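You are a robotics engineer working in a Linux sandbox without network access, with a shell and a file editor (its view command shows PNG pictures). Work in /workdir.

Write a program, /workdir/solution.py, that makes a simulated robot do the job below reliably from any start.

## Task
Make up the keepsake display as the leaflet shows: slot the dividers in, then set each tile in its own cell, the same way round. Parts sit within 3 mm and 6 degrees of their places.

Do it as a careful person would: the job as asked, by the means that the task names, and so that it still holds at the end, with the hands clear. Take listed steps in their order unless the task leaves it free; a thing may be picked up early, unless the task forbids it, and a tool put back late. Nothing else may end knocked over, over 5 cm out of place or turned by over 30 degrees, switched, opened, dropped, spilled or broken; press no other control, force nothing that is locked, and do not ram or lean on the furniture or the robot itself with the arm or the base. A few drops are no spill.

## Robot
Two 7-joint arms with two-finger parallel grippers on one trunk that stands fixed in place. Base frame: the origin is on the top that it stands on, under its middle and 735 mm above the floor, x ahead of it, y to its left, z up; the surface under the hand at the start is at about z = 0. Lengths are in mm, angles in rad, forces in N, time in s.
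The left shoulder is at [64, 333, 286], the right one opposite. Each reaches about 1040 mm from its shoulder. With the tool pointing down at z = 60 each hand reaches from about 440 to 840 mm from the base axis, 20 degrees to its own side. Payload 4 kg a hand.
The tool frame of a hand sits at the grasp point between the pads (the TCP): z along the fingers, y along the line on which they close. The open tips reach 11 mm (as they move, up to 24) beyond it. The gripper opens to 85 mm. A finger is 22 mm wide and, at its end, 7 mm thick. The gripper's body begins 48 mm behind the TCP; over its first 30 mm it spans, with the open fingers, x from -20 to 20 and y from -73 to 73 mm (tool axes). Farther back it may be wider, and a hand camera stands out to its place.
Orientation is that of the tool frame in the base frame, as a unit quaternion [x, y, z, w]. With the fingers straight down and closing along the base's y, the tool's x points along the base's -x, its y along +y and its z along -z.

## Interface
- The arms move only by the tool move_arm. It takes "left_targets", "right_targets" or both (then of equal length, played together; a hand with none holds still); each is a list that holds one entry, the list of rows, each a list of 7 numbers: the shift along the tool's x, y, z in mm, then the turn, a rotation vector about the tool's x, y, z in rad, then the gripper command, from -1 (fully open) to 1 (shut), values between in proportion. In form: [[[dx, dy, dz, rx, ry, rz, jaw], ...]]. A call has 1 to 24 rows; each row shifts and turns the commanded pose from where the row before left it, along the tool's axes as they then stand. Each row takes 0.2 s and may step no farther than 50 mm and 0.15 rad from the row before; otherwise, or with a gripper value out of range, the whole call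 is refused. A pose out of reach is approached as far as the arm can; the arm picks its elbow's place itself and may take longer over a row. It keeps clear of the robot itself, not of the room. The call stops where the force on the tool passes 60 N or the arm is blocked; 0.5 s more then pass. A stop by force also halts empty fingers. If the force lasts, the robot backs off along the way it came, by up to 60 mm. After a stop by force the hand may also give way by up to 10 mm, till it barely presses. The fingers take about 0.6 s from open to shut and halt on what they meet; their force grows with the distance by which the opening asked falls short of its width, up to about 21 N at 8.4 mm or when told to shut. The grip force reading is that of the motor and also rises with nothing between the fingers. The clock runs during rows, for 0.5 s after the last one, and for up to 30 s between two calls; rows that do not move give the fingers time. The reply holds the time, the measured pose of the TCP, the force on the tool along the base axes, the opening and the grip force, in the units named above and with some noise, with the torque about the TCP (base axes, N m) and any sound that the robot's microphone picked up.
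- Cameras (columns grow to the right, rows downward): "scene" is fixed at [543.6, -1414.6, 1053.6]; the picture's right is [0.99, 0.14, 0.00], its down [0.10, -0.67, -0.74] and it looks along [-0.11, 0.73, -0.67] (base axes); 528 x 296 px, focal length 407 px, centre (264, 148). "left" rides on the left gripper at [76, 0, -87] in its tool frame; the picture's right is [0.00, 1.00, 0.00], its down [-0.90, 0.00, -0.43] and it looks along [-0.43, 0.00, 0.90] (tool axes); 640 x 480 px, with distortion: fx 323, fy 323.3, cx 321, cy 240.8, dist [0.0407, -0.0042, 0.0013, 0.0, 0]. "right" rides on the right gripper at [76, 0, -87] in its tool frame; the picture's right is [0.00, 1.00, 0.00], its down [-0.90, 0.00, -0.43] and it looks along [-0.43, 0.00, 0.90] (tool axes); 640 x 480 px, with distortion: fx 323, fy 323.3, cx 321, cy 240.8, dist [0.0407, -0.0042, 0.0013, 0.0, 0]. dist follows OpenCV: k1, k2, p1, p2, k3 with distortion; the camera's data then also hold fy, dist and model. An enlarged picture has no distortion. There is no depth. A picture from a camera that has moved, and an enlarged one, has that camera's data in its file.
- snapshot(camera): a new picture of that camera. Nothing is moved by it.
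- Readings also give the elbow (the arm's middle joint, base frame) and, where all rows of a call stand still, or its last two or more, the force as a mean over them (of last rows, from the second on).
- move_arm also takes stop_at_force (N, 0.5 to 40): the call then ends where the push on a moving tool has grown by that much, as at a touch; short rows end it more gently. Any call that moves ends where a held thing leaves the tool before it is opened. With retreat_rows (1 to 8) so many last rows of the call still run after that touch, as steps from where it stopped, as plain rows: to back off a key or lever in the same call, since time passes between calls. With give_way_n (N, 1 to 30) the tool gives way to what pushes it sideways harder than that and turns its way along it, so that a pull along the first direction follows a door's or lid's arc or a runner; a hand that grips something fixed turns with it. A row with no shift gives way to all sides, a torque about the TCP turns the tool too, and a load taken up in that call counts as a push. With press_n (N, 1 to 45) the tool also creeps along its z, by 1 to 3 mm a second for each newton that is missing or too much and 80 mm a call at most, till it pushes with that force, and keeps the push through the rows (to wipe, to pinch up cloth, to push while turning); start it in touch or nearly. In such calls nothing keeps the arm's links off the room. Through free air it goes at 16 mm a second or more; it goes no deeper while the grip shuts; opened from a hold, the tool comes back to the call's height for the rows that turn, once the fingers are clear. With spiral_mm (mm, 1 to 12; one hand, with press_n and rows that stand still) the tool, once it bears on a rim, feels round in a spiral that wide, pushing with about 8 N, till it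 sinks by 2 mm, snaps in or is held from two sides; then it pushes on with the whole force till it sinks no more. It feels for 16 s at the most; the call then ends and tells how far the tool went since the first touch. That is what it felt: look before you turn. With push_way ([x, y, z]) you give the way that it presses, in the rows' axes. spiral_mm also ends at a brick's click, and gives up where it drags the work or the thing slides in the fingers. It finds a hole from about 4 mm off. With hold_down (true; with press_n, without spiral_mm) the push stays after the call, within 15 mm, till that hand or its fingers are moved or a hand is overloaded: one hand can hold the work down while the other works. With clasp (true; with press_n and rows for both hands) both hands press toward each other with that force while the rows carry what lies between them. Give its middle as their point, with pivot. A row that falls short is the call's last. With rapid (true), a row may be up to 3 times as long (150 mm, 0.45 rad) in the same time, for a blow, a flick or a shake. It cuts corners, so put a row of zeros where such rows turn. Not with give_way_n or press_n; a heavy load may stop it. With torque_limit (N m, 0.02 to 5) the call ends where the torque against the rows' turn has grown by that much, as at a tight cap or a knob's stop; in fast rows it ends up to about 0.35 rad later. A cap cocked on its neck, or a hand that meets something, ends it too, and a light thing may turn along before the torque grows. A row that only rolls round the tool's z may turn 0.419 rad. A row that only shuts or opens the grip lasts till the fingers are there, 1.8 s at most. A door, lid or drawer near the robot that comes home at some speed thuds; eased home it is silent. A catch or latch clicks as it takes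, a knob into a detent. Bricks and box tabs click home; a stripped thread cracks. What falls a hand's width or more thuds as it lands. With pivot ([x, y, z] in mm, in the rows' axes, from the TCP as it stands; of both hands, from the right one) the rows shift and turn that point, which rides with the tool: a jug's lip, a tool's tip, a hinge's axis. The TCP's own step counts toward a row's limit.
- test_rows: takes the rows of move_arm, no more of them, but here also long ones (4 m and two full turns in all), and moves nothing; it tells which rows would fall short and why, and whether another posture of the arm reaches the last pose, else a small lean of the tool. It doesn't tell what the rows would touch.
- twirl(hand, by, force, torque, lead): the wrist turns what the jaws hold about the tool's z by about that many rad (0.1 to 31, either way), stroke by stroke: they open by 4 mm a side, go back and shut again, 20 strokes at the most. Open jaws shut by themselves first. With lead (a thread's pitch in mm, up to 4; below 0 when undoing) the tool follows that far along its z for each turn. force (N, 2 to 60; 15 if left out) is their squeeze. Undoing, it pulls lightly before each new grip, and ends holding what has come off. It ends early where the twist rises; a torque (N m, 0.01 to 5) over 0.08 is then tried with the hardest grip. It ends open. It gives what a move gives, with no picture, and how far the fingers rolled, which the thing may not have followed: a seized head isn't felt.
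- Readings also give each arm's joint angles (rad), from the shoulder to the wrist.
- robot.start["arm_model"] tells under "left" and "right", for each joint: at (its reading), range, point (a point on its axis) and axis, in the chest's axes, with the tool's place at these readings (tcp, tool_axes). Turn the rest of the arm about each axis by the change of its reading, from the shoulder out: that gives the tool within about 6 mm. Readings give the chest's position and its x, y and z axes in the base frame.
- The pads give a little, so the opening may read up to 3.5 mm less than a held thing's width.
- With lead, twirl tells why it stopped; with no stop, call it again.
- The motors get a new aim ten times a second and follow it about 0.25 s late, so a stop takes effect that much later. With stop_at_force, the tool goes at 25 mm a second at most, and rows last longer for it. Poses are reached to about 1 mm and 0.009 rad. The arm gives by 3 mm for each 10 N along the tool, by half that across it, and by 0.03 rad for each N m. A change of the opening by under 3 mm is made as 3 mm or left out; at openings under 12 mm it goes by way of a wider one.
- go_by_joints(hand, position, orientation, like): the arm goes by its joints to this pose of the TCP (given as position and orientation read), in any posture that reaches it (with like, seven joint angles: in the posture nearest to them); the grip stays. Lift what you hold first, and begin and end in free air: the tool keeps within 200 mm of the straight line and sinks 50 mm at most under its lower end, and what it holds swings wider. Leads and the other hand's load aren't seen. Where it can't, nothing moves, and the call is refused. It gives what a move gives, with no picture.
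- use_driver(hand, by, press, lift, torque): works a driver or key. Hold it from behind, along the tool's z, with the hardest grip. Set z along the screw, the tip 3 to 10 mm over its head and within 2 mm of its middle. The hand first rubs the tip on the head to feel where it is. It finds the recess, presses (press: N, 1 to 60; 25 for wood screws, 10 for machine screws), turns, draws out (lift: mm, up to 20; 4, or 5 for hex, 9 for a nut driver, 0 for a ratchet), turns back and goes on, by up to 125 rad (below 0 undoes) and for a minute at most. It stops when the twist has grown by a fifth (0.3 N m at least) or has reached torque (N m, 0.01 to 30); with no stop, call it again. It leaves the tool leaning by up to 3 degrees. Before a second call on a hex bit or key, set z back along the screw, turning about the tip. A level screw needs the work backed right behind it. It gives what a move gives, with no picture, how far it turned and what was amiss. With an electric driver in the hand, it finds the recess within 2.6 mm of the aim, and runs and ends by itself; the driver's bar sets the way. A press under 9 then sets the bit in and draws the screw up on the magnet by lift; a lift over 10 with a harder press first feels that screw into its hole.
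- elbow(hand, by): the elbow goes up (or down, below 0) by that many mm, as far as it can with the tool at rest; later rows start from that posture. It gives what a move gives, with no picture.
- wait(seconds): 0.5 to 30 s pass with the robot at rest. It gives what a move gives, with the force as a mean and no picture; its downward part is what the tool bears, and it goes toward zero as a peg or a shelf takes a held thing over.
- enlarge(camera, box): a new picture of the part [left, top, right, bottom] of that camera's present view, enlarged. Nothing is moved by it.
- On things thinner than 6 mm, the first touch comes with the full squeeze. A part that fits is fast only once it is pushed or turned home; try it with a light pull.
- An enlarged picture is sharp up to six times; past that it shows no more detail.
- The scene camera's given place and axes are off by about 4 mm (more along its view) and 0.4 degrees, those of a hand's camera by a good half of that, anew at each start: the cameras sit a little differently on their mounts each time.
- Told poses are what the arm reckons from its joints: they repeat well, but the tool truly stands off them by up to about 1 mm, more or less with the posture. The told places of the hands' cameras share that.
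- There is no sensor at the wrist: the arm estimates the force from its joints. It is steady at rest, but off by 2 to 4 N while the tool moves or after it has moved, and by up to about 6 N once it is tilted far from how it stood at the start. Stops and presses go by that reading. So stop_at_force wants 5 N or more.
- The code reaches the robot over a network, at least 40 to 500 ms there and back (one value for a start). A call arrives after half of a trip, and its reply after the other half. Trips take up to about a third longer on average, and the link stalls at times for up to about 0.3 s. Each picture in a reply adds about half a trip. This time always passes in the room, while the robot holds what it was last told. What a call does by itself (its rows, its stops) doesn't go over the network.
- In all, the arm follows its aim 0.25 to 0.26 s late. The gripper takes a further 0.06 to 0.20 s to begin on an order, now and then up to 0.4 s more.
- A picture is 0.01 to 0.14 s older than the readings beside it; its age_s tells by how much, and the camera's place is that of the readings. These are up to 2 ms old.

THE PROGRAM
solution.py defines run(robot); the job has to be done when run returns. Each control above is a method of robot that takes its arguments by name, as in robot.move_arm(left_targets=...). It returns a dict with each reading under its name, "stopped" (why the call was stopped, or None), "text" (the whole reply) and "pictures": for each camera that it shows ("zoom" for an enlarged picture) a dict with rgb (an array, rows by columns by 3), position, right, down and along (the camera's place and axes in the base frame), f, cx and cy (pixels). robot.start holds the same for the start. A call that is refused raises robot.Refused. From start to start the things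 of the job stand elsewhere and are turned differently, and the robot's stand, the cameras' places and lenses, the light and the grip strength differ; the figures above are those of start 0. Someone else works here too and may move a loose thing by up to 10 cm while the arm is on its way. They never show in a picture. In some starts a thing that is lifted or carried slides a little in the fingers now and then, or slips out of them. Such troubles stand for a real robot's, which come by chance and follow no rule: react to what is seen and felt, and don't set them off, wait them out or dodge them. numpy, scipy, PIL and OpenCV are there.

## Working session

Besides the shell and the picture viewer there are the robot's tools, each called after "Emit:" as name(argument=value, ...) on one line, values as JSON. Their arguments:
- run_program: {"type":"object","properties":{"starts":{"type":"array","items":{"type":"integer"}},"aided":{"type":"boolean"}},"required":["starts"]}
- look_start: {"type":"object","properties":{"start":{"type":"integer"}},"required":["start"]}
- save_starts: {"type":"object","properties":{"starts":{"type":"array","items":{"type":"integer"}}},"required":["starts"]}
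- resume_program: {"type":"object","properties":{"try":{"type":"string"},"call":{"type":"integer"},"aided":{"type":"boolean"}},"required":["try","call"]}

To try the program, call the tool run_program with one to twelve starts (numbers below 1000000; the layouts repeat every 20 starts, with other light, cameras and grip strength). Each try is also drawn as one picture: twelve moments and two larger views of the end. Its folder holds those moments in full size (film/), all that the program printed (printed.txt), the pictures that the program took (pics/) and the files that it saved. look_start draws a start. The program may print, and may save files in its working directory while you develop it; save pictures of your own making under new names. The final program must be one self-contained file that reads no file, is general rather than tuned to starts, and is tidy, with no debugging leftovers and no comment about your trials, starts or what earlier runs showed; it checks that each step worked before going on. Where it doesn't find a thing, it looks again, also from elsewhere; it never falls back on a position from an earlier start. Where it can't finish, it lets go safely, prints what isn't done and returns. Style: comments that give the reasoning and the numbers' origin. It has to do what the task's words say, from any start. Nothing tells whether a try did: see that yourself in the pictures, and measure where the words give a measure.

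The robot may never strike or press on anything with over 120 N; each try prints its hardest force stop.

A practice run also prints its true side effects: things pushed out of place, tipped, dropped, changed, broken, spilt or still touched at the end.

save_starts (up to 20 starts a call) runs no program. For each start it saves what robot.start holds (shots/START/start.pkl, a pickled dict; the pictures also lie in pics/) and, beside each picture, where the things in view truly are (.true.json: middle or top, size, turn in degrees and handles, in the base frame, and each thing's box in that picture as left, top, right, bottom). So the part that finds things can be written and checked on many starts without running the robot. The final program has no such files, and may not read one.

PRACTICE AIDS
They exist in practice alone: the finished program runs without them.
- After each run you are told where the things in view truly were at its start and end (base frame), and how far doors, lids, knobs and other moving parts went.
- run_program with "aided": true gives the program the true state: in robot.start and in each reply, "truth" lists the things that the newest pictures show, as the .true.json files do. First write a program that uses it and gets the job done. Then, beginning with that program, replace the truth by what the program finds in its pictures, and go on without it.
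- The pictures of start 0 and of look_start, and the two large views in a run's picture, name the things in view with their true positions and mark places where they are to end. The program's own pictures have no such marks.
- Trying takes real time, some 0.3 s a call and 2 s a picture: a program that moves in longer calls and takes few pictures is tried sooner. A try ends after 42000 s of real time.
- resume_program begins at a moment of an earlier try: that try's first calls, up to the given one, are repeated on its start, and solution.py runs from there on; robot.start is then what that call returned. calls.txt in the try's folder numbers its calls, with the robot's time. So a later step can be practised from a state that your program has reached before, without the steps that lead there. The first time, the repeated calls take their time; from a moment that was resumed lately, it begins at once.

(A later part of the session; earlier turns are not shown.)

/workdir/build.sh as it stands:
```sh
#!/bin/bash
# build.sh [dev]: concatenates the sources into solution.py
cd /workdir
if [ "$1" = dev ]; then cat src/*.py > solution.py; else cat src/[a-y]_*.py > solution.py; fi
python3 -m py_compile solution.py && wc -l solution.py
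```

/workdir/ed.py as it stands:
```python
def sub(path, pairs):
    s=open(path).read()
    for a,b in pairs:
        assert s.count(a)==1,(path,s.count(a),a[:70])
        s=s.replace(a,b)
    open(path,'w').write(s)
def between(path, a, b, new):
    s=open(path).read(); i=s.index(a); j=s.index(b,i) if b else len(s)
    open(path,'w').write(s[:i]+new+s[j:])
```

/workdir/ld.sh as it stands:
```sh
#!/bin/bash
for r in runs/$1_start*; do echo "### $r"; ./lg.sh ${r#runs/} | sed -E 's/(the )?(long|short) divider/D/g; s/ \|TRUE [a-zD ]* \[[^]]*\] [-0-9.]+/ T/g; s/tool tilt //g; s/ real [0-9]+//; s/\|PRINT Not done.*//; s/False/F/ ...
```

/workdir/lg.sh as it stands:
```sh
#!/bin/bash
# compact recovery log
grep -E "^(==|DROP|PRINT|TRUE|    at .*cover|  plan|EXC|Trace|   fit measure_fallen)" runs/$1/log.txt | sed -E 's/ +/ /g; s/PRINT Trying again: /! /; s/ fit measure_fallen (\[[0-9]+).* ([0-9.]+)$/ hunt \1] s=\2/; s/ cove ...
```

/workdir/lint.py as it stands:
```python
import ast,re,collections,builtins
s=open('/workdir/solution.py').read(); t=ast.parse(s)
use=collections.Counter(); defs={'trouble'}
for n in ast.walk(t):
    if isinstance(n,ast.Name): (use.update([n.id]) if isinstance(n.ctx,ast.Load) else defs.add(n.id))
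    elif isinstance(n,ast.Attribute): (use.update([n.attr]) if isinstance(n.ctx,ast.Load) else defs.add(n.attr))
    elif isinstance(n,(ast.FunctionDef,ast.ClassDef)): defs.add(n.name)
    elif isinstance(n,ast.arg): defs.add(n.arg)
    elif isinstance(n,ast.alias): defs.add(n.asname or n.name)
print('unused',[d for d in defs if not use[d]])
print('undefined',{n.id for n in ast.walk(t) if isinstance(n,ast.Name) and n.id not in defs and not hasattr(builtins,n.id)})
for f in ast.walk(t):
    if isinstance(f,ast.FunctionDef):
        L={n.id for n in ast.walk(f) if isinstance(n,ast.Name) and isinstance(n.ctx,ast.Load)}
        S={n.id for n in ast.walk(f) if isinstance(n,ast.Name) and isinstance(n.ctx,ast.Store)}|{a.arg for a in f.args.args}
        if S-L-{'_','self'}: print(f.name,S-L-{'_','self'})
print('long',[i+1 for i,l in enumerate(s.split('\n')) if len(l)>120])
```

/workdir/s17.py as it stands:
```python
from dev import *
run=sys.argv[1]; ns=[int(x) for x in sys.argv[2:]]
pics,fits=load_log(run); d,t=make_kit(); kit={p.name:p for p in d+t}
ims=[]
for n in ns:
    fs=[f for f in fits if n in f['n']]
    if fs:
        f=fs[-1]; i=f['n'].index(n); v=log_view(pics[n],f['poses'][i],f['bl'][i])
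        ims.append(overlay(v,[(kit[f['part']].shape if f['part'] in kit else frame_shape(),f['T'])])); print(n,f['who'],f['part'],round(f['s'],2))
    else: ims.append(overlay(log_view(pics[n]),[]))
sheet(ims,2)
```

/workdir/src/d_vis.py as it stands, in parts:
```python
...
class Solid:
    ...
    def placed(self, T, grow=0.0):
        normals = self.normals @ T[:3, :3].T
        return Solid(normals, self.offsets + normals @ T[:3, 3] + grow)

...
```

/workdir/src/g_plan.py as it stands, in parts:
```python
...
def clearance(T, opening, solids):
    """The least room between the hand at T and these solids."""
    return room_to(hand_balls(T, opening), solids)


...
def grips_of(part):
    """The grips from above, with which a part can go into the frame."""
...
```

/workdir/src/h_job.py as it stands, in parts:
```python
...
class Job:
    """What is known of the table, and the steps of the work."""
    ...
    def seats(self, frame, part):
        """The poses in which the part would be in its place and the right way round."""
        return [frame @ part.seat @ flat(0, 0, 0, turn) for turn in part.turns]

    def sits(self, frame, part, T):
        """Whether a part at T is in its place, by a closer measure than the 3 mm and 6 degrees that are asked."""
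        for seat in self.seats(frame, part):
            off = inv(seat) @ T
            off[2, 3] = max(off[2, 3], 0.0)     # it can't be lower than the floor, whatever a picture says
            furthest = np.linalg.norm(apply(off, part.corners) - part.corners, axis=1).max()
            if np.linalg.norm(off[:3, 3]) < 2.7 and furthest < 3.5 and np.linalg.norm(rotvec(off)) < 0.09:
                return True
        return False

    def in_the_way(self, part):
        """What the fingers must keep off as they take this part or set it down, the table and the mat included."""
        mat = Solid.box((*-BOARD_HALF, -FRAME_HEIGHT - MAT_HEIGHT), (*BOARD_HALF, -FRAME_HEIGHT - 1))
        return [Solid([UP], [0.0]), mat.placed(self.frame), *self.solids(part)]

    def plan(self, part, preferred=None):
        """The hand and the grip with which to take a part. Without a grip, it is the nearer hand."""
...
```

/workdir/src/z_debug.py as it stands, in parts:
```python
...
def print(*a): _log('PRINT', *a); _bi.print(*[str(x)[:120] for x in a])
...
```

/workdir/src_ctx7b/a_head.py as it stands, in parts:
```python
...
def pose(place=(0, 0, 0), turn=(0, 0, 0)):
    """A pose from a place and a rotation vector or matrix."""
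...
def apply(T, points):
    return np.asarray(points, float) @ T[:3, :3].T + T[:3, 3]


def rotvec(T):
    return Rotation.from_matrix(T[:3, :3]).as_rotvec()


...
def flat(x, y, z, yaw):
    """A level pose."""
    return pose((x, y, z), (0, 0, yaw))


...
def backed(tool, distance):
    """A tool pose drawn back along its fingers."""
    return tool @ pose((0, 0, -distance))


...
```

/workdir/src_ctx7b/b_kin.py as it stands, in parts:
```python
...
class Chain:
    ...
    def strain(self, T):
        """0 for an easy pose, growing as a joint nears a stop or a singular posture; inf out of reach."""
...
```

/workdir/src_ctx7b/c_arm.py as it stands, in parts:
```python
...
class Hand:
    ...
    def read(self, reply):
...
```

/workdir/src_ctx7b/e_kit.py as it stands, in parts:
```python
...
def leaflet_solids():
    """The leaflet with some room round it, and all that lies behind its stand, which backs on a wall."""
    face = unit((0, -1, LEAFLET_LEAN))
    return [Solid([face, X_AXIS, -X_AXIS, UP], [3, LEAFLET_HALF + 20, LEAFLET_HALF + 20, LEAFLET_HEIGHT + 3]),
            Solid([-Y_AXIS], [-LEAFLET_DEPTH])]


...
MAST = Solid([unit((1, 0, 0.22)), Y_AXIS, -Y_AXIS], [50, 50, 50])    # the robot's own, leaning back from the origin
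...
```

```bash
cd /workdir && python3 - <<'E'
exec(open('ed.py').read())
sub('src/h_job.py', [("""            furthest = np.linalg.norm(apply(off""", """            if isinstance(part, Divider):
                # With its ends in the slots it can't lean, though a shadow along its foot may make it seem to.
                off = pose(off[:3, 3], rotvec(off) * (1 / 3, 1, 1))
            furthest = np.linalg.norm(apply(off""")])
E
./build.sh && python3 lint.py; ./build.sh dev; cp -r src src_ctx7c; cat > st.py <<'E'
import glob,re,sys
for r in sorted(glob.glob(f'/workdir/runs/{sys.argv[1]}_*/log.txt')):
    t=open(r).read()
    print(r.split('/')[3][9:], *[s[:5]+str(s.count('fit sight')) for s in t.split('\n== ')[1:] if s.count('fit sight')>3], 'cal', *[l.split()[-1] for l in t.split('\n') if 'calib' in l], 'f%d'%t.count('find brown pine black'), 'NS%d'%t.count('NOT SEATED'), end='; ')
E
```

```text
2066 solution.py
unused ['_', 'run']
undefined set()
long []
2170 solution.py
```

Emit:
run_program(starts=[167,174,175,176,178,179,180,181,182,187,189,197])

```text
start 167: the program ran to its end; ended at 791 s after 496 calls; force stops 0; side effects: none; picture: runs/025_start167/film.png
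truly, at the start (base frame, mm): long divider middle [110.0, -187.0, 21.0], turned -45.0 degrees; long divider middle [159.0, -138.0, 21.0], turned -45.0 degrees; short divider middle [209.0, -88.0, 21.0], turned -45.0 degrees; short divider middle [258.0, -39.0, 21.0], turned -45.0 degrees; cotton reel tile middle [556.0, -630.0, 28.0], turned 46.0 degrees; wooden house tile middle [658.0, -408.0, 26.0], turned 122.0 degrees; thimble tile middle [717.0, -577.0, 25.0], turned -19.0 degrees; wooden star tile middle [540.0, -392.0, 26.0], turned 161.0 degrees; holiday photo tile middle [431.0, -590.0, 24.0], turned -149.0 degrees; wooden heart tile middle [333.0, -497.0, 23.0], turned -128.0 degrees; paper rose tile middle [735.0, -465.0, 26.0], turned -119.0 degrees; toy block tile middle [593.0, -524.0, 26.0], turned 133.0 degrees; party cork tile middle [473.0, -431.0, 29.0], turned 140.0 degrees; keepsake display leaflet middle [605.0, -137.0, 133.0], turned -45.0 degrees; keepsake frame middle [385.0, -301.0, 24.0], turned -45.0 degrees; project board middle [385.0, -301.0, 10.0], turned -45.0 degrees
truly, at the end (base frame, mm): long divider middle [364.0, -322.0, 26.0], turned -45.0 degrees; long divider middle [407.0, -279.0, 26.0], turned -45.0 degrees; short divider middle [413.0, -328.0, 26.0], turned -135.0 degrees; short divider middle [358.0, -273.0, 26.0], turned 45.0 degrees; cotton reel tile middle [377.0, -214.0, 33.0], turned 135.0 degrees; wooden house tile middle [425.0, -261.0, 31.0], turned -45.0 degrees; thimble tile middle [472.0, -308.0, 32.0], turned -45.0 degrees; wooden star tile middle [338.0, -253.0, 31.0], turned -45.0 degrees; holiday photo tile middle [385.0, -301.0, 31.0], turned -45.0 degrees; wooden heart tile middle [434.0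, -348.0, 31.0], turned -45.0 degrees; paper rose tile middle [300.0, -292.0, 31.0], turned -44.0 degrees; toy block tile middle [346.0, -340.0, 31.0], turned 135.0 degrees; party cork tile middle [394.0, -387.0, 34.0], turned -45.0 degrees
Trying again: the left hand did not arrive (stopped in row 5 (left hand): the held thing left the tool; the commanded po
Trying again: the short divider has to be turned up first.
The display is made up.

start 174: the program ran to its end; ended at 646 s after 426 calls; force stops 0; side effects: none; picture: runs/025_start174/film.png
truly, at the start (base frame, mm): long divider middle [110.0, -187.0, 21.0], turned -45.0 degrees; long divider middle [159.0, -138.0, 21.0], turned -45.0 degrees; short divider middle [209.0, -88.0, 21.0], turned -45.0 degrees; short divider middle [258.0, -39.0, 21.0], turned -45.0 degrees; cotton reel tile middle [378.0, -622.0, 19.0], turned -131.0 degrees; wooden house tile middle [682.0, -404.0, 26.0], turned 57.0 degrees; thimble tile middle [685.0, -618.0, 24.0], turned -29.0 degrees; wooden star tile middle [527.0, -409.0, 26.0], turned 63.0 degrees; holiday photo tile middle [290.0, -437.0, 26.0], turned -7.0 degrees; wooden heart tile middle [515.0, -680.0, 23.0], turned -112.0 degrees; paper rose tile middle [599.0, -583.0, 26.0], turned -149.0 degrees; toy block tile middle [810.0, -481.0, 23.0], turned -168.0 degrees; party cork tile middle [486.0, -500.0, 29.0], turned -85.0 degrees; keepsake display leaflet middle [575.0, -111.0, 133.0], turned -45.0 degrees; keepsake frame middle [385.0, -301.0, 24.0], turned -45.0 degrees; project board middle [385.0, -301.0, 10.0], turned -45.0 degrees
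truly, at the end (base frame, mm): long divider middle [406.0, -280.0, 26.0], turned -45.0 degrees; long divider middle [364.0, -322.0, 26.0], turned -45.0 degrees; short divider middle [413.0, -328.0, 26.0], turned -135.0 degrees; short divider middle [357.0, -273.0, 26.0], turned 45.0 degrees; cotton reel tile middle [376.0, -215.0, 33.0], turned -45.0 degrees; wooden house tile middle [423.0, -262.0, 31.0], turned -45.0 degrees; thimble tile middle [471.0, -310.0, 32.0], turned -45.0 degrees; wooden star tile middle [337.0, -254.0, 31.0], turned -45.0 degrees; holiday photo tile middle [385.0, -301.0, 31.0], turned -45.0 degrees; wooden heart tile middle [432.0, -348.0, 31.0], turned -45.0 degrees; paper rose tile middle [298.0, -293.0, 31.0], turned -45.0 degrees; toy block tile middle [346.0, -340.0, 31.0], turned -45.0 degrees; party cork tile middle [393.0, -387.0, 34.0], turned 135.0 degrees
The display is made up.

start 175: the program ran to its end; ended at 603 s after 429 calls; force stops 0; side effects: none; picture: runs/025_start175/film.png
truly, at the start (base frame, mm): long divider middle [110.0, -187.0, 21.0], turned -45.0 degrees; long divider middle [159.0, -138.0, 21.0], turned -45.0 degrees; short divider middle [209.0, -88.0, 21.0], turned -45.0 degrees; short divider middle [258.0, -39.0, 21.0], turned -45.0 degrees; cotton reel tile middle [431.0, -586.0, 26.0], turned 61.0 degrees; wooden house tile middle [701.0, -392.0, 26.0], turned -78.0 degrees; thimble tile middle [610.0, -590.0, 27.0], turned 137.0 degrees; wooden star tile middle [595.0, -345.0, 26.0], turned -18.0 degrees; holiday photo tile middle [539.0, -540.0, 26.0], turned 89.0 degrees; wooden heart tile middle [225.0, -450.0, 17.0], turned -8.0 degrees; paper rose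 tile middle [791.0, -515.0, 22.0], turned -22.0 degrees; toy block tile middle [613.0, -462.0, 26.0], turned 83.0 degrees; party cork tile middle [507.0, -402.0, 29.0], turned 105.0 degrees; keepsake display leaflet middle [575.0, -111.0, 133.0], turned -45.0 degrees; keepsake frame middle [385.0, -301.0, 24.0], turned -45.0 degrees; project board middle [385.0, -301.0, 10.0], turned -45.0 degrees
truly, at the end (base frame, mm): long divider middle [407.0, -279.0, 26.0], turned -45.0 degrees; long divider middle [365.0, -322.0, 26.0], turned -45.0 degrees; short divider middle [358.0, -273.0, 26.0], turned 45.0 degrees; short divider middle [414.0, -328.0, 26.0], turned -135.0 degrees; cotton reel tile middle [377.0, -215.0, 33.0], turned 135.0 degrees; wooden house tile middle [426.0, -262.0, 31.0], turned -45.0 degrees; thimble tile middle [473.0, -309.0, 32.0], turned 135.0 degrees; wooden star tile middle [339.0, -253.0, 31.0], turned -45.0 degrees; holiday photo tile middle [387.0, -301.0, 31.0], turned -45.0 degrees; wooden heart tile middle [434.0, -348.0, 31.0], turned -45.0 degrees; paper rose tile middle [300.0, -291.0, 31.0], turned -45.0 degrees; toy block tile middle [348.0, -339.0, 31.0], turned 135.0 degrees; party cork tile middle [394.0, -387.0, 34.0], turned 135.0 degrees
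The display is made up.

start 176: the program ran to its end; ended at 630 s after 291 calls; force stops 0; side effects: none; picture: runs/025_start176/film.png
truly, at the start (base frame, mm): long divider middle [110.0, -187.0, 21.0], turned -45.0 degrees; long divider middle [159.0, -138.0, 21.0], turned -45.0 degrees; short divider middle [209.0, -88.0, 21.0], turned -45.0 degrees; short divider middle [258.0, -39.0, 21.0], turned -45.0 degrees; cotton reel tile middle [465.0, -561.0, 28.0], turned -23.0 degrees; wooden house tile middle [687.0, -406.0, 26.0], turned 57.0 degrees; thimble tile middle [694.0, -619.0, 23.0], turned 143.0 degrees; wooden star tile middle [609.0, -374.0, 26.0], turned 70.0 degrees; holiday photo tile middle [298.0, -464.0, 23.0], turned -142.0 degrees; wooden heart tile middle [535.0, -701.0, 23.0], turned 118.0 degrees; paper rose tile middle [754.0, -537.0, 24.0], turned 59.0 degrees; toy block tile middle [569.0, -483.0, 26.0], turned 67.0 degrees; party cork tile middle [509.0, -407.0, 29.0], turned -134.0 degrees; keepsake display leaflet middle [578.0, -110.0, 133.0], turned -45.0 degrees; keepsake frame middle [385.0, -301.0, 24.0], turned -45.0 degrees; project board middle [385.0, -301.0, 10.0], turned -45.0 degrees
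truly, at the end (base frame, mm): long divider middle [364.0, -321.0, 26.0], turned -45.0 degrees; long divider middle [406.0, -279.0, 26.0], turned -45.0 degrees; short divider middle [209.0, -88.0, 21.0], turned -45.0 degrees; short divider middle [291.0, -110.0, 21.0], turned -19.0 degrees; cotton reel tile middle [465.0, -561.0, 28.0], turned -23.0 degrees; wooden house tile middle [687.0, -406.0, 26.0], turned 57.0 degrees; thimble tile middle [694.0, -619.0, 23.0], turned 143.0 degrees; wooden star tile middle [609.0, -374.0, 26.0], turned 70.0 degrees; holiday photo tile middle [298.0, -464.0, 23.0], turned -142.0 degrees; wooden heart tile middle [535.0, -701.0, 23.0], turned 118.0 degrees; paper rose tile middle [754.0, -537.0, 24.0], turned 59.0 degrees; toy block tile middle [569.0, -483.0, 26.0], turned 67.0 degrees; party cork tile middle [509.0, -407.0, 29.0], turned -134.0 degrees
Trying again: the left hand did not arrive (stopped in row 8 (left hand): the held thing left the tool; the commanded po
Trying again: the short divider is out of reach.
Trying again: the short divider is out of reach.
Trying again: the short divider is out of reach.
Trying again: the short divider is out of reach.
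Trying again: the short divider is out of reach.
Trying again: the short divider is out of reach.
Trying again: the short divider does not show round there.
Trying again: the short divider is out of reach.
Trying again: the short divider is out of reach.
Trying again: the short divider is out of reach.
Trying again: the short divider is out of reach.
Giving up: without all dividers the tiles have no cells.
Not done: short divider, short divider, cotton reel, house, thimble, star, photo, heart, rose, toy block, cork.

start 178: the program ran to its end; ended at 631 s after 440 calls; force stops 0; side effects: none; picture: runs/025_start178/film.png
truly, at the start (base frame, mm): long divider middle [110.0, -187.0, 21.0], turned -45.0 degrees; long divider middle [159.0, -138.0, 21.0], turned -45.0 degrees; short divider middle [209.0, -88.0, 21.0], turned -45.0 degrees; short divider middle [258.0, -39.0, 21.0], turned -45.0 degrees; cotton reel tile middle [466.0, -618.0, 27.0], turned -164.0 degrees; wooden house tile middle [610.0, -414.0, 26.0], turned 40.0 degrees; thimble tile middle [666.0, -460.0, 27.0], turned -88.0 degrees; wooden star tile middle [573.0, -361.0, 26.0], turned -45.0 degrees; holiday photo tile middle [315.0, -490.0, 23.0], turned 69.0 degrees; wooden heart tile middle [614.0, -658.0, 26.0], turned -94.0 degrees; paper rose tile middle [792.0, -457.0, 22.0], turned -14.0 degrees; toy block tile middle [538.0, -524.0, 26.0], turned -135.0 degrees; party cork tile middle [474.0, -419.0, 29.0], turned -155.0 degrees; keepsake display leaflet middle [575.0, -111.0, 133.0], turned -45.0 degrees; keepsake frame middle [385.0, -301.0, 24.0], turned -45.0 degrees; project board middle [385.0, -301.0, 10.0], turned -45.0 degrees
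truly, at the end (base frame, mm): long divider middle [407.0, -278.0, 26.0], turned -45.0 degrees; long divider middle [364.0, -321.0, 26.0], turned -45.0 degrees; short divider middle [358.0, -272.0, 26.0], turned 45.0 degrees; short divider middle [413.0, -327.0, 26.0], turned 45.0 degrees; cotton reel tile middle [377.0, -214.0, 33.0], turned 135.0 degrees; wooden house tile middle [425.0, -261.0, 31.0], turned -45.0 degrees; thimble tile middle [472.0, -308.0, 32.0], turned -45.0 degrees; wooden star tile middle [338.0, -252.0, 31.0], turned -45.0 degrees; holiday photo tile middle [385.0, -300.0, 31.0], turned -45.0 degrees; wooden heart tile middle [434.0, -347.0, 31.0], turned -45.0 degrees; paper rose tile middle [300.0, -292.0, 31.0], turned -45.0 degrees; toy block tile middle [347.0, -339.0, 31.0], turned -45.0 degrees; party cork tile middle [394.0, -386.0, 34.0], turned 136.0 degrees
The display is made up.

start 179: the program ran to its end; ended at 654 s after 425 calls; force stops 0; side effects: none; picture: runs/025_start179/film.png
truly, at the start (base frame, mm): long divider middle [159.0, -138.0, 21.0], turned -45.0 degrees; short divider middle [209.0, -88.0, 21.0], turned -45.0 degrees; short divider middle [258.0, -39.0, 21.0], turned -45.0 degrees; cotton reel tile middle [334.0, -608.0, 19.0], turned 94.0 degrees; wooden house tile middle [655.0, -596.0, 26.0], turned -127.0 degrees; thimble tile middle [585.0, -482.0, 27.0], turned 14.0 degrees; wooden star tile middle [593.0, -347.0, 26.0], turned 82.0 degrees; holiday photo tile middle [272.0, -531.0, 17.0], turned 179.0 degrees; wooden heart tile middle [552.0, -700.0, 25.0], turned 105.0 degrees; paper rose tile middle [743.0, -412.0, 22.0], turned -134.0 degrees; toy block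 tile middle [730.0, -523.0, 26.0], turned -107.0 degrees; party cork tile middle [493.0, -425.0, 29.0], turned -127.0 degrees; keepsake display leaflet middle [592.0, -118.0, 133.0], turned -44.0 degrees; keepsake frame middle [385.0, -301.0, 24.0], turned -45.0 degrees; project board middle [385.0, -301.0, 10.0], turned -45.0 degrees
truly, at the end (base frame, mm): long divider middle [406.0, -280.0, 26.0], turned -45.0 degrees; long divider middle [364.0, -322.0, 26.0], turned -45.0 degrees; short divider middle [358.0, -274.0, 26.0], turned 45.0 degrees; short divider middle [412.0, -329.0, 26.0], turned 45.0 degrees; cotton reel tile middle [377.0, -215.0, 33.0], turned 135.0 degrees; wooden house tile middle [425.0, -262.0, 31.0], turned -45.0 degrees; thimble tile middle [471.0, -309.0, 32.0], turned -45.0 degrees; wooden star tile middle [338.0, -253.0, 31.0], turned -45.0 degrees; holiday photo tile middle [385.0, -301.0, 31.0], turned -45.0 degrees; wooden heart tile middle [433.0, -348.0, 31.0], turned -45.0 degrees; paper rose tile middle [299.0, -293.0, 31.0], turned -45.0 degrees; toy block tile middle [346.0, -340.0, 31.0], turned 135.0 degrees; party cork tile middle [393.0, -387.0, 34.0], turned 135.0 degrees
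The display is made up.

start 180: the program ran to its end; ended at 649 s after 422 calls; force stops 0; side effects: none; picture: runs/025_start180/film.png
truly, at the start (base frame, mm): long divider middle [110.0, -187.0, 21.0], turned -45.0 degrees; long divider middle [159.0, -138.0, 21.0], turned -45.0 degrees; short divider middle [209.0, -88.0, 21.0], turned -45.0 degrees; short divider middle [258.0, -39.0, 21.0], turned -45.0 degrees; cotton reel tile middle [361.0, -486.0, 28.0], turned 106.0 degrees; wooden house tile middle [663.0, -426.0, 26.0], turned 29.0 degrees; thimble tile middle [694.0, -494.0, 27.0], turned -40.0 degrees; wooden star tile middle [573.0, -361.0, 26.0], turned -45.0 degrees; holiday photo tile middle [436.0, -597.0, 24.0], turned -16.0 degrees; wooden heart tile middle [563.0, -700.0, 26.0], turned -135.0 degrees; paper rose tile middle [694.0, -616.0, 21.0], turned 55.0 degrees; toy block tile middle [802.0, -493.0, 24.0], turned -48.0 degrees; party cork tile middle [513.0, -488.0, 29.0], turned -6.0 degrees; keepsake display leaflet middle [575.0, -111.0, 133.0], turned -45.0 degrees; keepsake frame middle [385.0, -301.0, 24.0], turned -45.0 degrees; project board middle [385.0, -301.0, 10.0], turned -45.0 degrees
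truly, at the end (base frame, mm): long divider middle [406.0, -280.0, 26.0], turned -45.0 degrees; long divider middle [364.0, -322.0, 26.0], turned -45.0 degrees; short divider middle [357.0, -274.0, 26.0], turned 45.0 degrees; short divider middle [413.0, -329.0, 26.0], turned -135.0 degrees; cotton reel tile middle [377.0, -215.0, 33.0], turned 135.0 degrees; wooden house tile middle [425.0, -262.0, 31.0], turned -45.0 degrees; thimble tile middle [471.0, -310.0, 32.0], turned 135.0 degrees; wooden star tile middle [338.0, -254.0, 31.0], turned -44.0 degrees; holiday photo tile middle [385.0, -302.0, 31.0], turned -45.0 degrees; wooden heart tile middle [433.0, -349.0, 31.0], turned -45.0 degrees; paper rose tile middle [299.0, -293.0, 31.0], turned -46.0 degrees; toy block tile middle [346.0, -340.0, 31.0], turned 135.0 degrees; party cork tile middle [394.0, -388.0, 34.0], turned -45.0 degrees
The display is made up.

start 181: the program ran to its end; ended at 780 s after 454 calls; force stops 0; side effects: none; picture: runs/025_start181/film.png
truly, at the start (base frame, mm): long divider middle [110.0, -187.0, 21.0], turned -45.0 degrees; long divider middle [159.0, -138.0, 21.0], turned -45.0 degrees; short divider middle [209.0, -88.0, 21.0], turned -45.0 degrees; short divider middle [258.0, -39.0, 21.0], turned -45.0 degrees; cotton reel tile middle [373.0, -482.0, 28.0], turned 11.0 degrees; wooden house tile middle [727.0, -400.0, 24.0], turned 66.0 degrees; thimble tile middle [658.0, -593.0, 27.0], turned 64.0 degrees; wooden star tile middle [470.0, -474.0, 26.0], turned -46.0 degrees; holiday photo tile middle [539.0, -691.0, 25.0], turned 150.0 degrees; wooden heart tile middle [442.0, -605.0, 23.0], turned -148.0 degrees; paper rose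 tile middle [771.0, -516.0, 25.0], turned -9.0 degrees; toy block tile middle [580.0, -495.0, 26.0], turned -45.0 degrees; party cork tile middle [527.0, -420.0, 29.0], turned -25.0 degrees; keepsake display leaflet middle [575.0, -111.0, 133.0], turned -45.0 degrees; keepsake frame middle [385.0, -301.0, 24.0], turned -45.0 degrees; project board middle [385.0, -301.0, 10.0], turned -45.0 degrees
truly, at the end (base frame, mm): long divider middle [406.0, -280.0, 26.0], turned -45.0 degrees; long divider middle [364.0, -322.0, 26.0], turned -45.0 degrees; short divider middle [413.0, -329.0, 26.0], turned -135.0 degrees; short divider middle [358.0, -273.0, 26.0], turned 45.0 degrees; cotton reel tile middle [377.0, -215.0, 33.0], turned 135.0 degrees; wooden house tile middle [424.0, -262.0, 31.0], turned -45.0 degrees; thimble tile middle [471.0, -309.0, 32.0], turned 135.0 degrees; wooden star tile middle [338.0, -254.0, 31.0], turned -45.0 degrees; holiday photo tile middle [385.0, -301.0, 31.0], turned -45.0 degrees; wooden heart tile middle [433.0, -348.0, 31.0], turned -45.0 degrees; paper rose tile middle [298.0, -292.0, 31.0], turned -45.0 degrees; toy block tile middle [345.0, -340.0, 31.0], turned -45.0 degrees; party cork tile middle [393.0, -387.0, 34.0], turned -45.0 degrees
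Trying again: the right hand did not arrive (stopped in row 3 (right hand): the held thing left the tool; the commanded 
The display is made up.

start 182: the program ran to its end; ended at 585 s after 416 calls; force stops 0; side effects: none; picture: runs/025_start182/film.png
truly, at the start (base frame, mm): long divider middle [110.0, -187.0, 21.0], turned -45.0 degrees; long divider middle [159.0, -138.0, 21.0], turned -45.0 degrees; short divider middle [209.0, -88.0, 21.0], turned -45.0 degrees; short divider middle [258.0, -39.0, 21.0], turned -45.0 degrees; cotton reel tile middle [291.0, -528.0, 19.0], turned 169.0 degrees; wooden house tile middle [643.0, -431.0, 26.0], turned -45.0 degrees; thimble tile middle [728.0, -520.0, 27.0], turned -143.0 degrees; wooden star tile middle [573.0, -361.0, 26.0], turned -45.0 degrees; holiday photo tile middle [529.0, -668.0, 26.0], turned 16.0 degrees; wooden heart tile middle [611.0, -627.0, 26.0], turned -50.0 degrees; paper rose tile middle [742.0, -417.0, 24.0], turned 83.0 degrees; toy block tile middle [549.0, -477.0, 26.0], turned 164.0 degrees; party cork tile middle [497.0, -398.0, 29.0], turned -39.0 degrees; keepsake display leaflet middle [597.0, -119.0, 133.0], turned -45.0 degrees; keepsake frame middle [385.0, -301.0, 24.0], turned -45.0 degrees; project board middle [385.0, -301.0, 10.0], turned -45.0 degrees
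truly, at the end (base frame, mm): long divider middle [407.0, -279.0, 26.0], turned -45.0 degrees; long divider middle [364.0, -321.0, 26.0], turned -45.0 degrees; short divider middle [413.0, -328.0, 26.0], turned -135.0 degrees; short divider middle [358.0, -272.0, 26.0], turned 45.0 degrees; cotton reel tile middle [377.0, -213.0, 33.0], turned 136.0 degrees; wooden house tile middle [424.0, -261.0, 31.0], turned -45.0 degrees; thimble tile middle [471.0, -308.0, 32.0], turned -45.0 degrees; wooden star tile middle [338.0, -252.0, 31.0], turned -45.0 degrees; holiday photo tile middle [386.0, -300.0, 31.0], turned -45.0 degrees; wooden heart tile middle [433.0, -347.0, 31.0], turned -45.0 degrees; paper rose tile middle [299.0, -291.0, 31.0], turned -46.0 degrees; toy block tile middle [345.0, -339.0, 31.0], turned 135.0 degrees; party cork tile middle [394.0, -387.0, 34.0], turned -45.0 degrees
The display is made up.

start 187: the program ran to its end; ended at 680 s after 440 calls; force stops 0; side effects: none; picture: runs/025_start187/film.png
truly, at the start (base frame, mm): long divider middle [110.0, -187.0, 21.0], turned -45.0 degrees; long divider middle [159.0, -138.0, 21.0], turned -45.0 degrees; short divider middle [209.0, -88.0, 21.0], turned -45.0 degrees; short divider middle [258.0, -39.0, 21.0], turned -45.0 degrees; cotton reel tile middle [556.0, -630.0, 28.0], turned 46.0 degrees; wooden house tile middle [658.0, -408.0, 26.0], turned 122.0 degrees; thimble tile middle [717.0, -577.0, 25.0], turned -19.0 degrees; wooden star tile middle [540.0, -392.0, 26.0], turned 161.0 degrees; holiday photo tile middle [431.0, -590.0, 24.0], turned -149.0 degrees; wooden heart tile middle [333.0, -497.0, 23.0], turned -128.0 degrees; paper rose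 tile middle [735.0, -465.0, 26.0], turned -119.0 degrees; toy block tile middle [593.0, -524.0, 26.0], turned 133.0 degrees; party cork tile middle [473.0, -431.0, 29.0], turned 140.0 degrees; keepsake display leaflet middle [605.0, -137.0, 133.0], turned -45.0 degrees; keepsake frame middle [385.0, -301.0, 24.0], turned -45.0 degrees; project board middle [385.0, -301.0, 10.0], turned -45.0 degrees
truly, at the end (base frame, mm): long divider middle [365.0, -321.0, 26.0], turned -45.0 degrees; long divider middle [407.0, -279.0, 26.0], turned -45.0 degrees; short divider middle [413.0, -327.0, 26.0], turned -135.0 degrees; short divider middle [358.0, -272.0, 26.0], turned 45.0 degrees; cotton reel tile middle [377.0, -214.0, 33.0], turned 135.0 degrees; wooden house tile middle [424.0, -261.0, 31.0], turned -45.0 degrees; thimble tile middle [472.0, -307.0, 32.0], turned -45.0 degrees; wooden star tile middle [338.0, -252.0, 31.0], turned -45.0 degrees; holiday photo tile middle [385.0, -299.0, 31.0], turned -45.0 degrees; wooden heart tile middle [434.0, -347.0, 31.0], turned -45.0 degrees; paper rose tile middle [300.0, -291.0, 31.0], turned -45.0 degrees; toy block tile middle [347.0, -338.0, 31.0], turned 135.0 degrees; party cork tile middle [394.0, -386.0, 34.0], turned -45.0 degrees
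Trying again: the house is not between the fingers.
The display is made up.

start 189: the program ran to its end; ended at 826 s after 481 calls; force stops 0; side effects: none; picture: runs/025_start189/film.png
truly, at the start (base frame, mm): long divider middle [110.0, -187.0, 21.0], turned -45.0 degrees; long divider middle [159.0, -138.0, 21.0], turned -45.0 degrees; short divider middle [209.0, -88.0, 21.0], turned -45.0 degrees; short divider middle [258.0, -39.0, 21.0], turned -45.0 degrees; cotton reel tile middle [355.0, -527.0, 24.0], turned 49.0 degrees; wooden house tile middle [643.0, -431.0, 26.0], turned -45.0 degrees; thimble tile middle [665.0, -600.0, 27.0], turned -60.0 degrees; wooden star tile middle [550.0, -341.0, 26.0], turned -55.0 degrees; holiday photo tile middle [593.0, -677.0, 26.0], turned 71.0 degrees; wooden heart tile middle [320.0, -427.0, 26.0], turned 67.0 degrees; paper rose tile middle [762.0, -457.0, 26.0], turned 115.0 degrees; toy block tile middle [580.0, -495.0, 26.0], turned -45.0 degrees; party cork tile middle [511.0, -446.0, 29.0], turned -35.0 degrees; keepsake display leaflet middle [575.0, -111.0, 133.0], turned -45.0 degrees; keepsake frame middle [385.0, -301.0, 24.0], turned -45.0 degrees; project board middle [385.0, -301.0, 10.0], turned -45.0 degrees
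truly, at the end (base frame, mm): long divider middle [407.0, -280.0, 26.0], turned -45.0 degrees; long divider middle [365.0, -322.0, 26.0], turned -45.0 degrees; short divider middle [358.0, -273.0, 26.0], turned 45.0 degrees; short divider middle [413.0, -328.0, 26.0], turned 45.0 degrees; cotton reel tile middle [377.0, -214.0, 33.0], turned -45.0 degrees; wooden house tile middle [425.0, -262.0, 31.0], turned -45.0 degrees; thimble tile middle [472.0, -309.0, 32.0], turned 135.0 degrees; wooden star tile middle [338.0, -254.0, 31.0], turned -45.0 degrees; holiday photo tile middle [386.0, -301.0, 31.0], turned -45.0 degrees; wooden heart tile middle [433.0, -348.0, 31.0], turned -45.0 degrees; paper rose tile middle [299.0, -292.0, 31.0], turned -45.0 degrees; toy block tile middle [347.0, -339.0, 31.0], turned -45.0 degrees; party cork tile middle [394.0, -388.0, 34.0], turned 135.0 degrees
Trying again: the right hand did not arrive (stopped in row 16 (right hand): the held thing left the tool; the commanded
Trying again: the short divider has to be taken another way.
The display is made up.

start 197: the program ran to its end; ended at 765 s after 479 calls; force stops 0; side effects: none; picture: runs/025_start197/film.png
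truly, at the start (base frame, mm): long divider middle [110.0, -187.0, 21.0], turned -45.0 degrees; long divider middle [159.0, -138.0, 21.0], turned -45.0 degrees; short divider middle [209.0, -88.0, 21.0], turned -45.0 degrees; short divider middle [258.0, -39.0, 21.0], turned -45.0 degrees; cotton reel tile middle [247.0, -471.0, 19.0], turned -27.0 degrees; wooden house tile middle [725.0, -506.0, 26.0], turned -129.0 degrees; thimble tile middle [622.0, -458.0, 27.0], turned 22.0 degrees; wooden star tile middle [605.0, -365.0, 26.0], turned -137.0 degrees; holiday photo tile middle [604.0, -641.0, 26.0], turned 63.0 degrees; wooden heart tile middle [478.0, -655.0, 22.0], turned 32.0 degrees; paper rose tile middle [700.0, -376.0, 23.0], turned 119.0 degrees; toy block tile middle [788.0, -452.0, 22.0], turned -39.0 degrees; party cork tile middle [520.0, -383.0, 29.0], turned 79.0 degrees; keepsake display leaflet middle [575.0, -111.0, 133.0], turned -45.0 degrees; keepsake frame middle [385.0, -301.0, 24.0], turned -45.0 degrees; project board middle [385.0, -301.0, 10.0], turned -45.0 degrees
truly, at the end (base frame, mm): long divider middle [363.0, -322.0, 26.0], turned -45.0 degrees; long divider middle [406.0, -280.0, 26.0], turned -45.0 degrees; short divider middle [412.0, -328.0, 26.0], turned -135.0 degrees; short divider middle [357.0, -274.0, 26.0], turned 45.0 degrees; cotton reel tile middle [375.0, -214.0, 33.0], turned -45.0 degrees; wooden house tile middle [422.0, -262.0, 31.0], turned -45.0 degrees; thimble tile middle [470.0, -310.0, 32.0], turned 135.0 degrees; wooden star tile middle [337.0, -254.0, 31.0], turned -45.0 degrees; holiday photo tile middle [385.0, -301.0, 31.0], turned -45.0 degrees; wooden heart tile middle [431.0, -348.0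, 31.0], turned -44.0 degrees; paper rose tile middle [298.0, -293.0, 31.0], turned -44.0 degrees; toy block tile middle [345.0, -340.0, 31.0], turned 135.0 degrees; party cork tile middle [393.0, -387.0, 34.0], turned -45.0 degrees
The display is made up.
```

```bash
cd /workdir; ./ld.sh 025 '!' | grep -v '^###' | sed -E 's/the (left|right) hand did not arrive \([^|]*/drop /g' | cut -c1-520; python3 st.py 025; grep -A3 "fit measure_fallen" runs/025_start176/log.txt | head -10 | cut -c1-120; N=$(grep -m1 "fit measure_fallen" runs/025_start176/log.txt | sed -E 's/.*fallen \[([0-9]+), ([0-9]+).*/\1 \2/'); python3 s17.py 025_start176 $N
```

```text
== D | left ('F', 4.0, 0.0, '0') |! drop | hunt [38] s=0.84 | at [244 -68 11] tilt 117 c0.89 | right ('E', 23.3, 0.4, '0') |! D has to be turned up first. | hunt [44] s=0.76 | at [ 358 -440 10] tilt 91 c0.88 | right ('E', 24.1, 0.5, '0')
== D | left ('F', 4.0, 0.0, '0') |! drop | hunt [38] s=0.77 | at [ 291 -109 33] tilt 4 c0.66 | right None |! D is out of reach. | hunt [44] s=0.72 | at [ 290 -109 33] tilt 5 c0.78 | right None |! D is out of reach. | hunt [49] s=0.83 | at [ 291 -109 32] tilt 4 c0.81 | right None |! D is out of reach. | hunt [55] s=0.79 | at [ 291 -109 33] tilt 0 c0.72 | right None |! D is out of reach. | hunt [60] s=0.82 | at [ 291 -109 33] tilt 0 c0.74 | right None |! D is out of reach. | hunt [66] s=0.82 | at [ 291 -109 33] tilt 
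== rose | right ('F', 24.0, 1.83, '11') |! drop | hunt [121] s=0.84 | at [ 767 -515 18] tilt 16 c0.41 | right ('F', 24.0, 1.83, '11')
== house | right ('F', 22.0, 0.0, '0') |! the house is not between the fingers. | right ('F', 22.0, 0.06, '5')
== D | right ('F', 4.0, 0.0, '0') |! drop | hunt [48] s=0.76 | at [ 359 -149 11] tilt 90 c0.80 | right ('E', 24.0, 0.4, '0') |! D has to be taken another way. | right ('F', 4.0, 0.06, '6')
167 photo4 cal 0.88 0.90 f1 NS0; 174 cal 0.89 0.90 f1 NS0; 175 cal 0.90 0.90 f1 NS0; 176 cal 0.91 0.90 f1 NS0; 178 long 6 short6 cal 0.90 0.89 f1 NS0; 179 cal 0.90 0.89 f2 NS0; 180 cal 0.90 0.90 f1 NS0; 181 cal 0.86 0.90 f1 NS0; 182 cal 0.90 0.90 f1 NS0; 187 cal 0.89 0.90 f1 NS0; 189 cal 0.90 0.90 f1 NS0; 197 long 6 short15 cal 0.89 0.89 f1 NS0;    fit measure_fallen [38, 39, 40] [ 0.04 -0.26 -2.54] [-0.33 -3.43  0.68] 0.77
    at [ 291.06 -109.83   33.22] [ -4.38   0.74 -18.42] tilt 4 c0.66 cover
    notch 0.07
    notch 0.08
--
   fit measure_fallen [44, 45, 46] [-6.83 -0.24 -0.77] [ 2.27 -6.44  0.5 ] 0.72
    at [ 290.93 -109.9    33.22] [  4.83  -0.92 -18.41] tilt 5 c0.78 cover
    notch 0.05
    notch 0.06
--
38 measure_fallen short divider 0.77
39 measure_fallen short divider 0.77
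```

View /workdir/v/a.png

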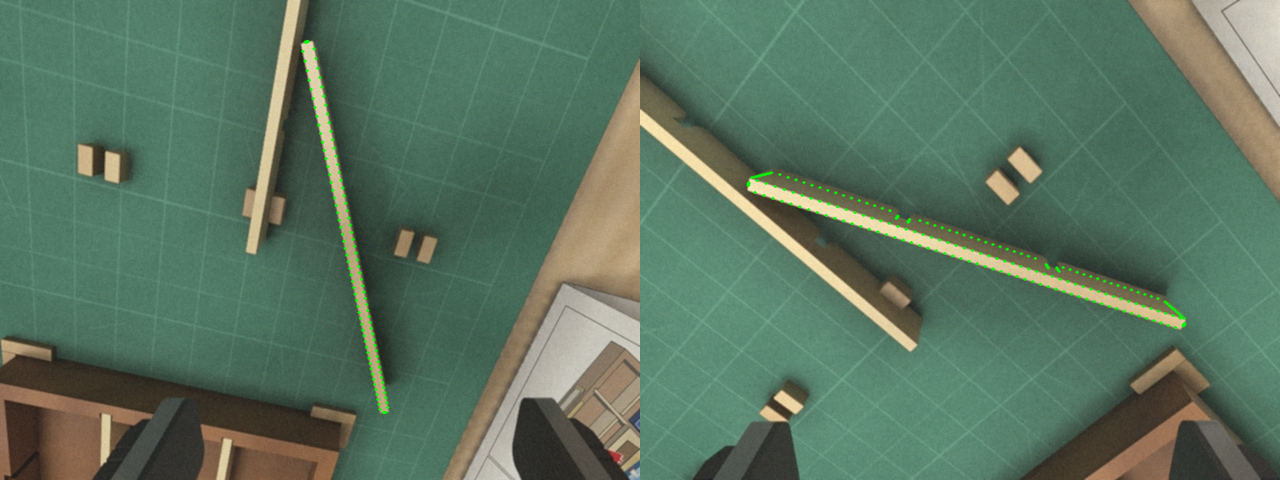

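```bash
cd /workdir && grep -E "find white grey|calib" runs/025_start176/log.txt | cut -c1-80; grep -m4 "find thin" runs/025_start176/log.txt| cut -c1-100; grep -E "^    find" runs/025_start176/log.txt | sed -n 9,17p | cut -c1-110;  cat > s51.py <<'E'
from dev import *
class R:
    start=pickle.load(open('shots/16/start.pkl','rb'))
def mk():
    j=Job(R()); j.frame=flat(385,-301,38,-np.pi/4); j.leaflet=flat(508,-180,0,-np.pi/4)
    j.scenery=[*[s.placed(j.leaflet) for s in leaflet_solids()],MAST]
    for h in j.hands: h.frame=j.frame
    for d,p in zip(j.dividers,[(159,-138),(110,-187),(258,-39),(209,-88)]): d.pose=flat(*p,33,-np.pi/4)
    j.holders=[b.placed(d.pose,1.) for d in j.dividers for b in d.holders]
    for d in j.dividers[:2]: d.pose=j.frame@d.seat; d.seated=True
    return j
if __name__=='__main__':
    j=mk(); p=j.dividers[2]; p.pose=flat(291,-110,33,np.radians(-18.4))
    print(j.plan(p))
    solids=j.in_the_way(p)
    for h in j.hands:
        for g in grips_of(p):
            if g.cost<0.01:
                pick=p.pose@g.askew
                c=[clearance(pick,g.opening,[s]) for s in solids]; c2=[clearance(backed(pick,45),85,[s]) for s in solids]
                print(h.side,h.chain.strain(pick),np.argmin(c),min(c),np.argmin(c2),min(c2),[h.chain.strain(s@g.tool) for s in j.seats(j.frame,p)])
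E
python3 s51.py
```

```text
    find white grey 0.17 [ 213. -337.] 162 | 0.16 [ -73. -225.] 158 | 0.14 [ 249
    find white grey 0.70 [ 508. -178.] -46 | 0.39 [ 537. -199.] -40 | 0.37 [ 434
  calib [ 385.55 -299.93   38.  ] [  0.12   0.01 -44.98] [-2.14 -2.99 -3.97] [-0
  calib [ 385.9  -300.45   38.  ] [  0.06  -0.07 -44.78] [-1.4  -1.68  0.98] [-0
    find thin pine white 0.91 [ 160. -137.] -45 | 0.91 [ 110. -188.] -45 | 0.55 [  67. -150.] -39 |
    find thin pine white 0.91 [ 160. -137.] -45 | 0.91 [ 110. -188.] -45 | 0.55 [  67. -150.] -39 |
    find thin pine white 0.92 [258. -39.] -45 | 0.92 [209. -88.] -45 | 0.61 [ 122. -197.] 131 |
    find thin pine white 0.92 [258. -39.] -45 | 0.92 [209. -88.] -45 | 0.61 [ 122. -197.] 131 |
    find yellow 0.70 [ 465. -562.] -25 | 0.27 [ 451. -594.] 65 | 0.25 [ 429. -565.] 5 |
    find green 0.71 [ 690. -405.] 55 | 0.44 [ 706. -362.] 75 | 0.28 [ 728. -392.] 125 |
    find purple 0.73 [ 693. -615.] -45 | 0.11 [ 661. -600.] -15 | 0.09 [ 690. -579.] 95 |
    find blue sky 0.74 [ 611. -373.] 65 | 0.03 [ 289. -459.] 45 | 0.01 [ 302. -493.] 5 |
    find white pine 0.63 [ 297. -472.] 15 | 0.33 [-147. -111.] 105 | 0.29 [ -86. -117.] 105 |
    find white 0.66 [ 534. -702.] 115 | 0.11 [ 571. -464.] -25 | 0.09 [ 563. -503.] 95 |
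    find pink 0.66 [ 754. -536.] 45 | 0.18 [ 569. -488.] 65 | 0.10 [ 760. -500.] 85 |
    find red 0.59 [ 569. -484.] 65 | 0.39 [ 517. -740.] 85 | 0.38 [ 551. -728.] -5 |
    find teal 0.75 [ 509. -407.] 45 | 0.12 [ 283. -457.] 125 | 0.11 [ 304. -487.] 125 |
(<dev.Hand object at 0x7f027d68a5d0>, None)
left 0.0 10 -0.4704423284662198 25 43.62933118665873 [0.0, 0.0]
left 0.0 10 -0.4704423284662198 25 43.62933118665873 [0.0, 0.0]
right 0.13227755269303115 10 -0.4704423284662198 25 43.62933118665873 [0.24495155445143924, 0.1726147409757887]
right 0.13203396180955315 10 -0.4704423284662198 25 43.62933118665873 [0.1726147409757887, 0.2449515544514397]
```

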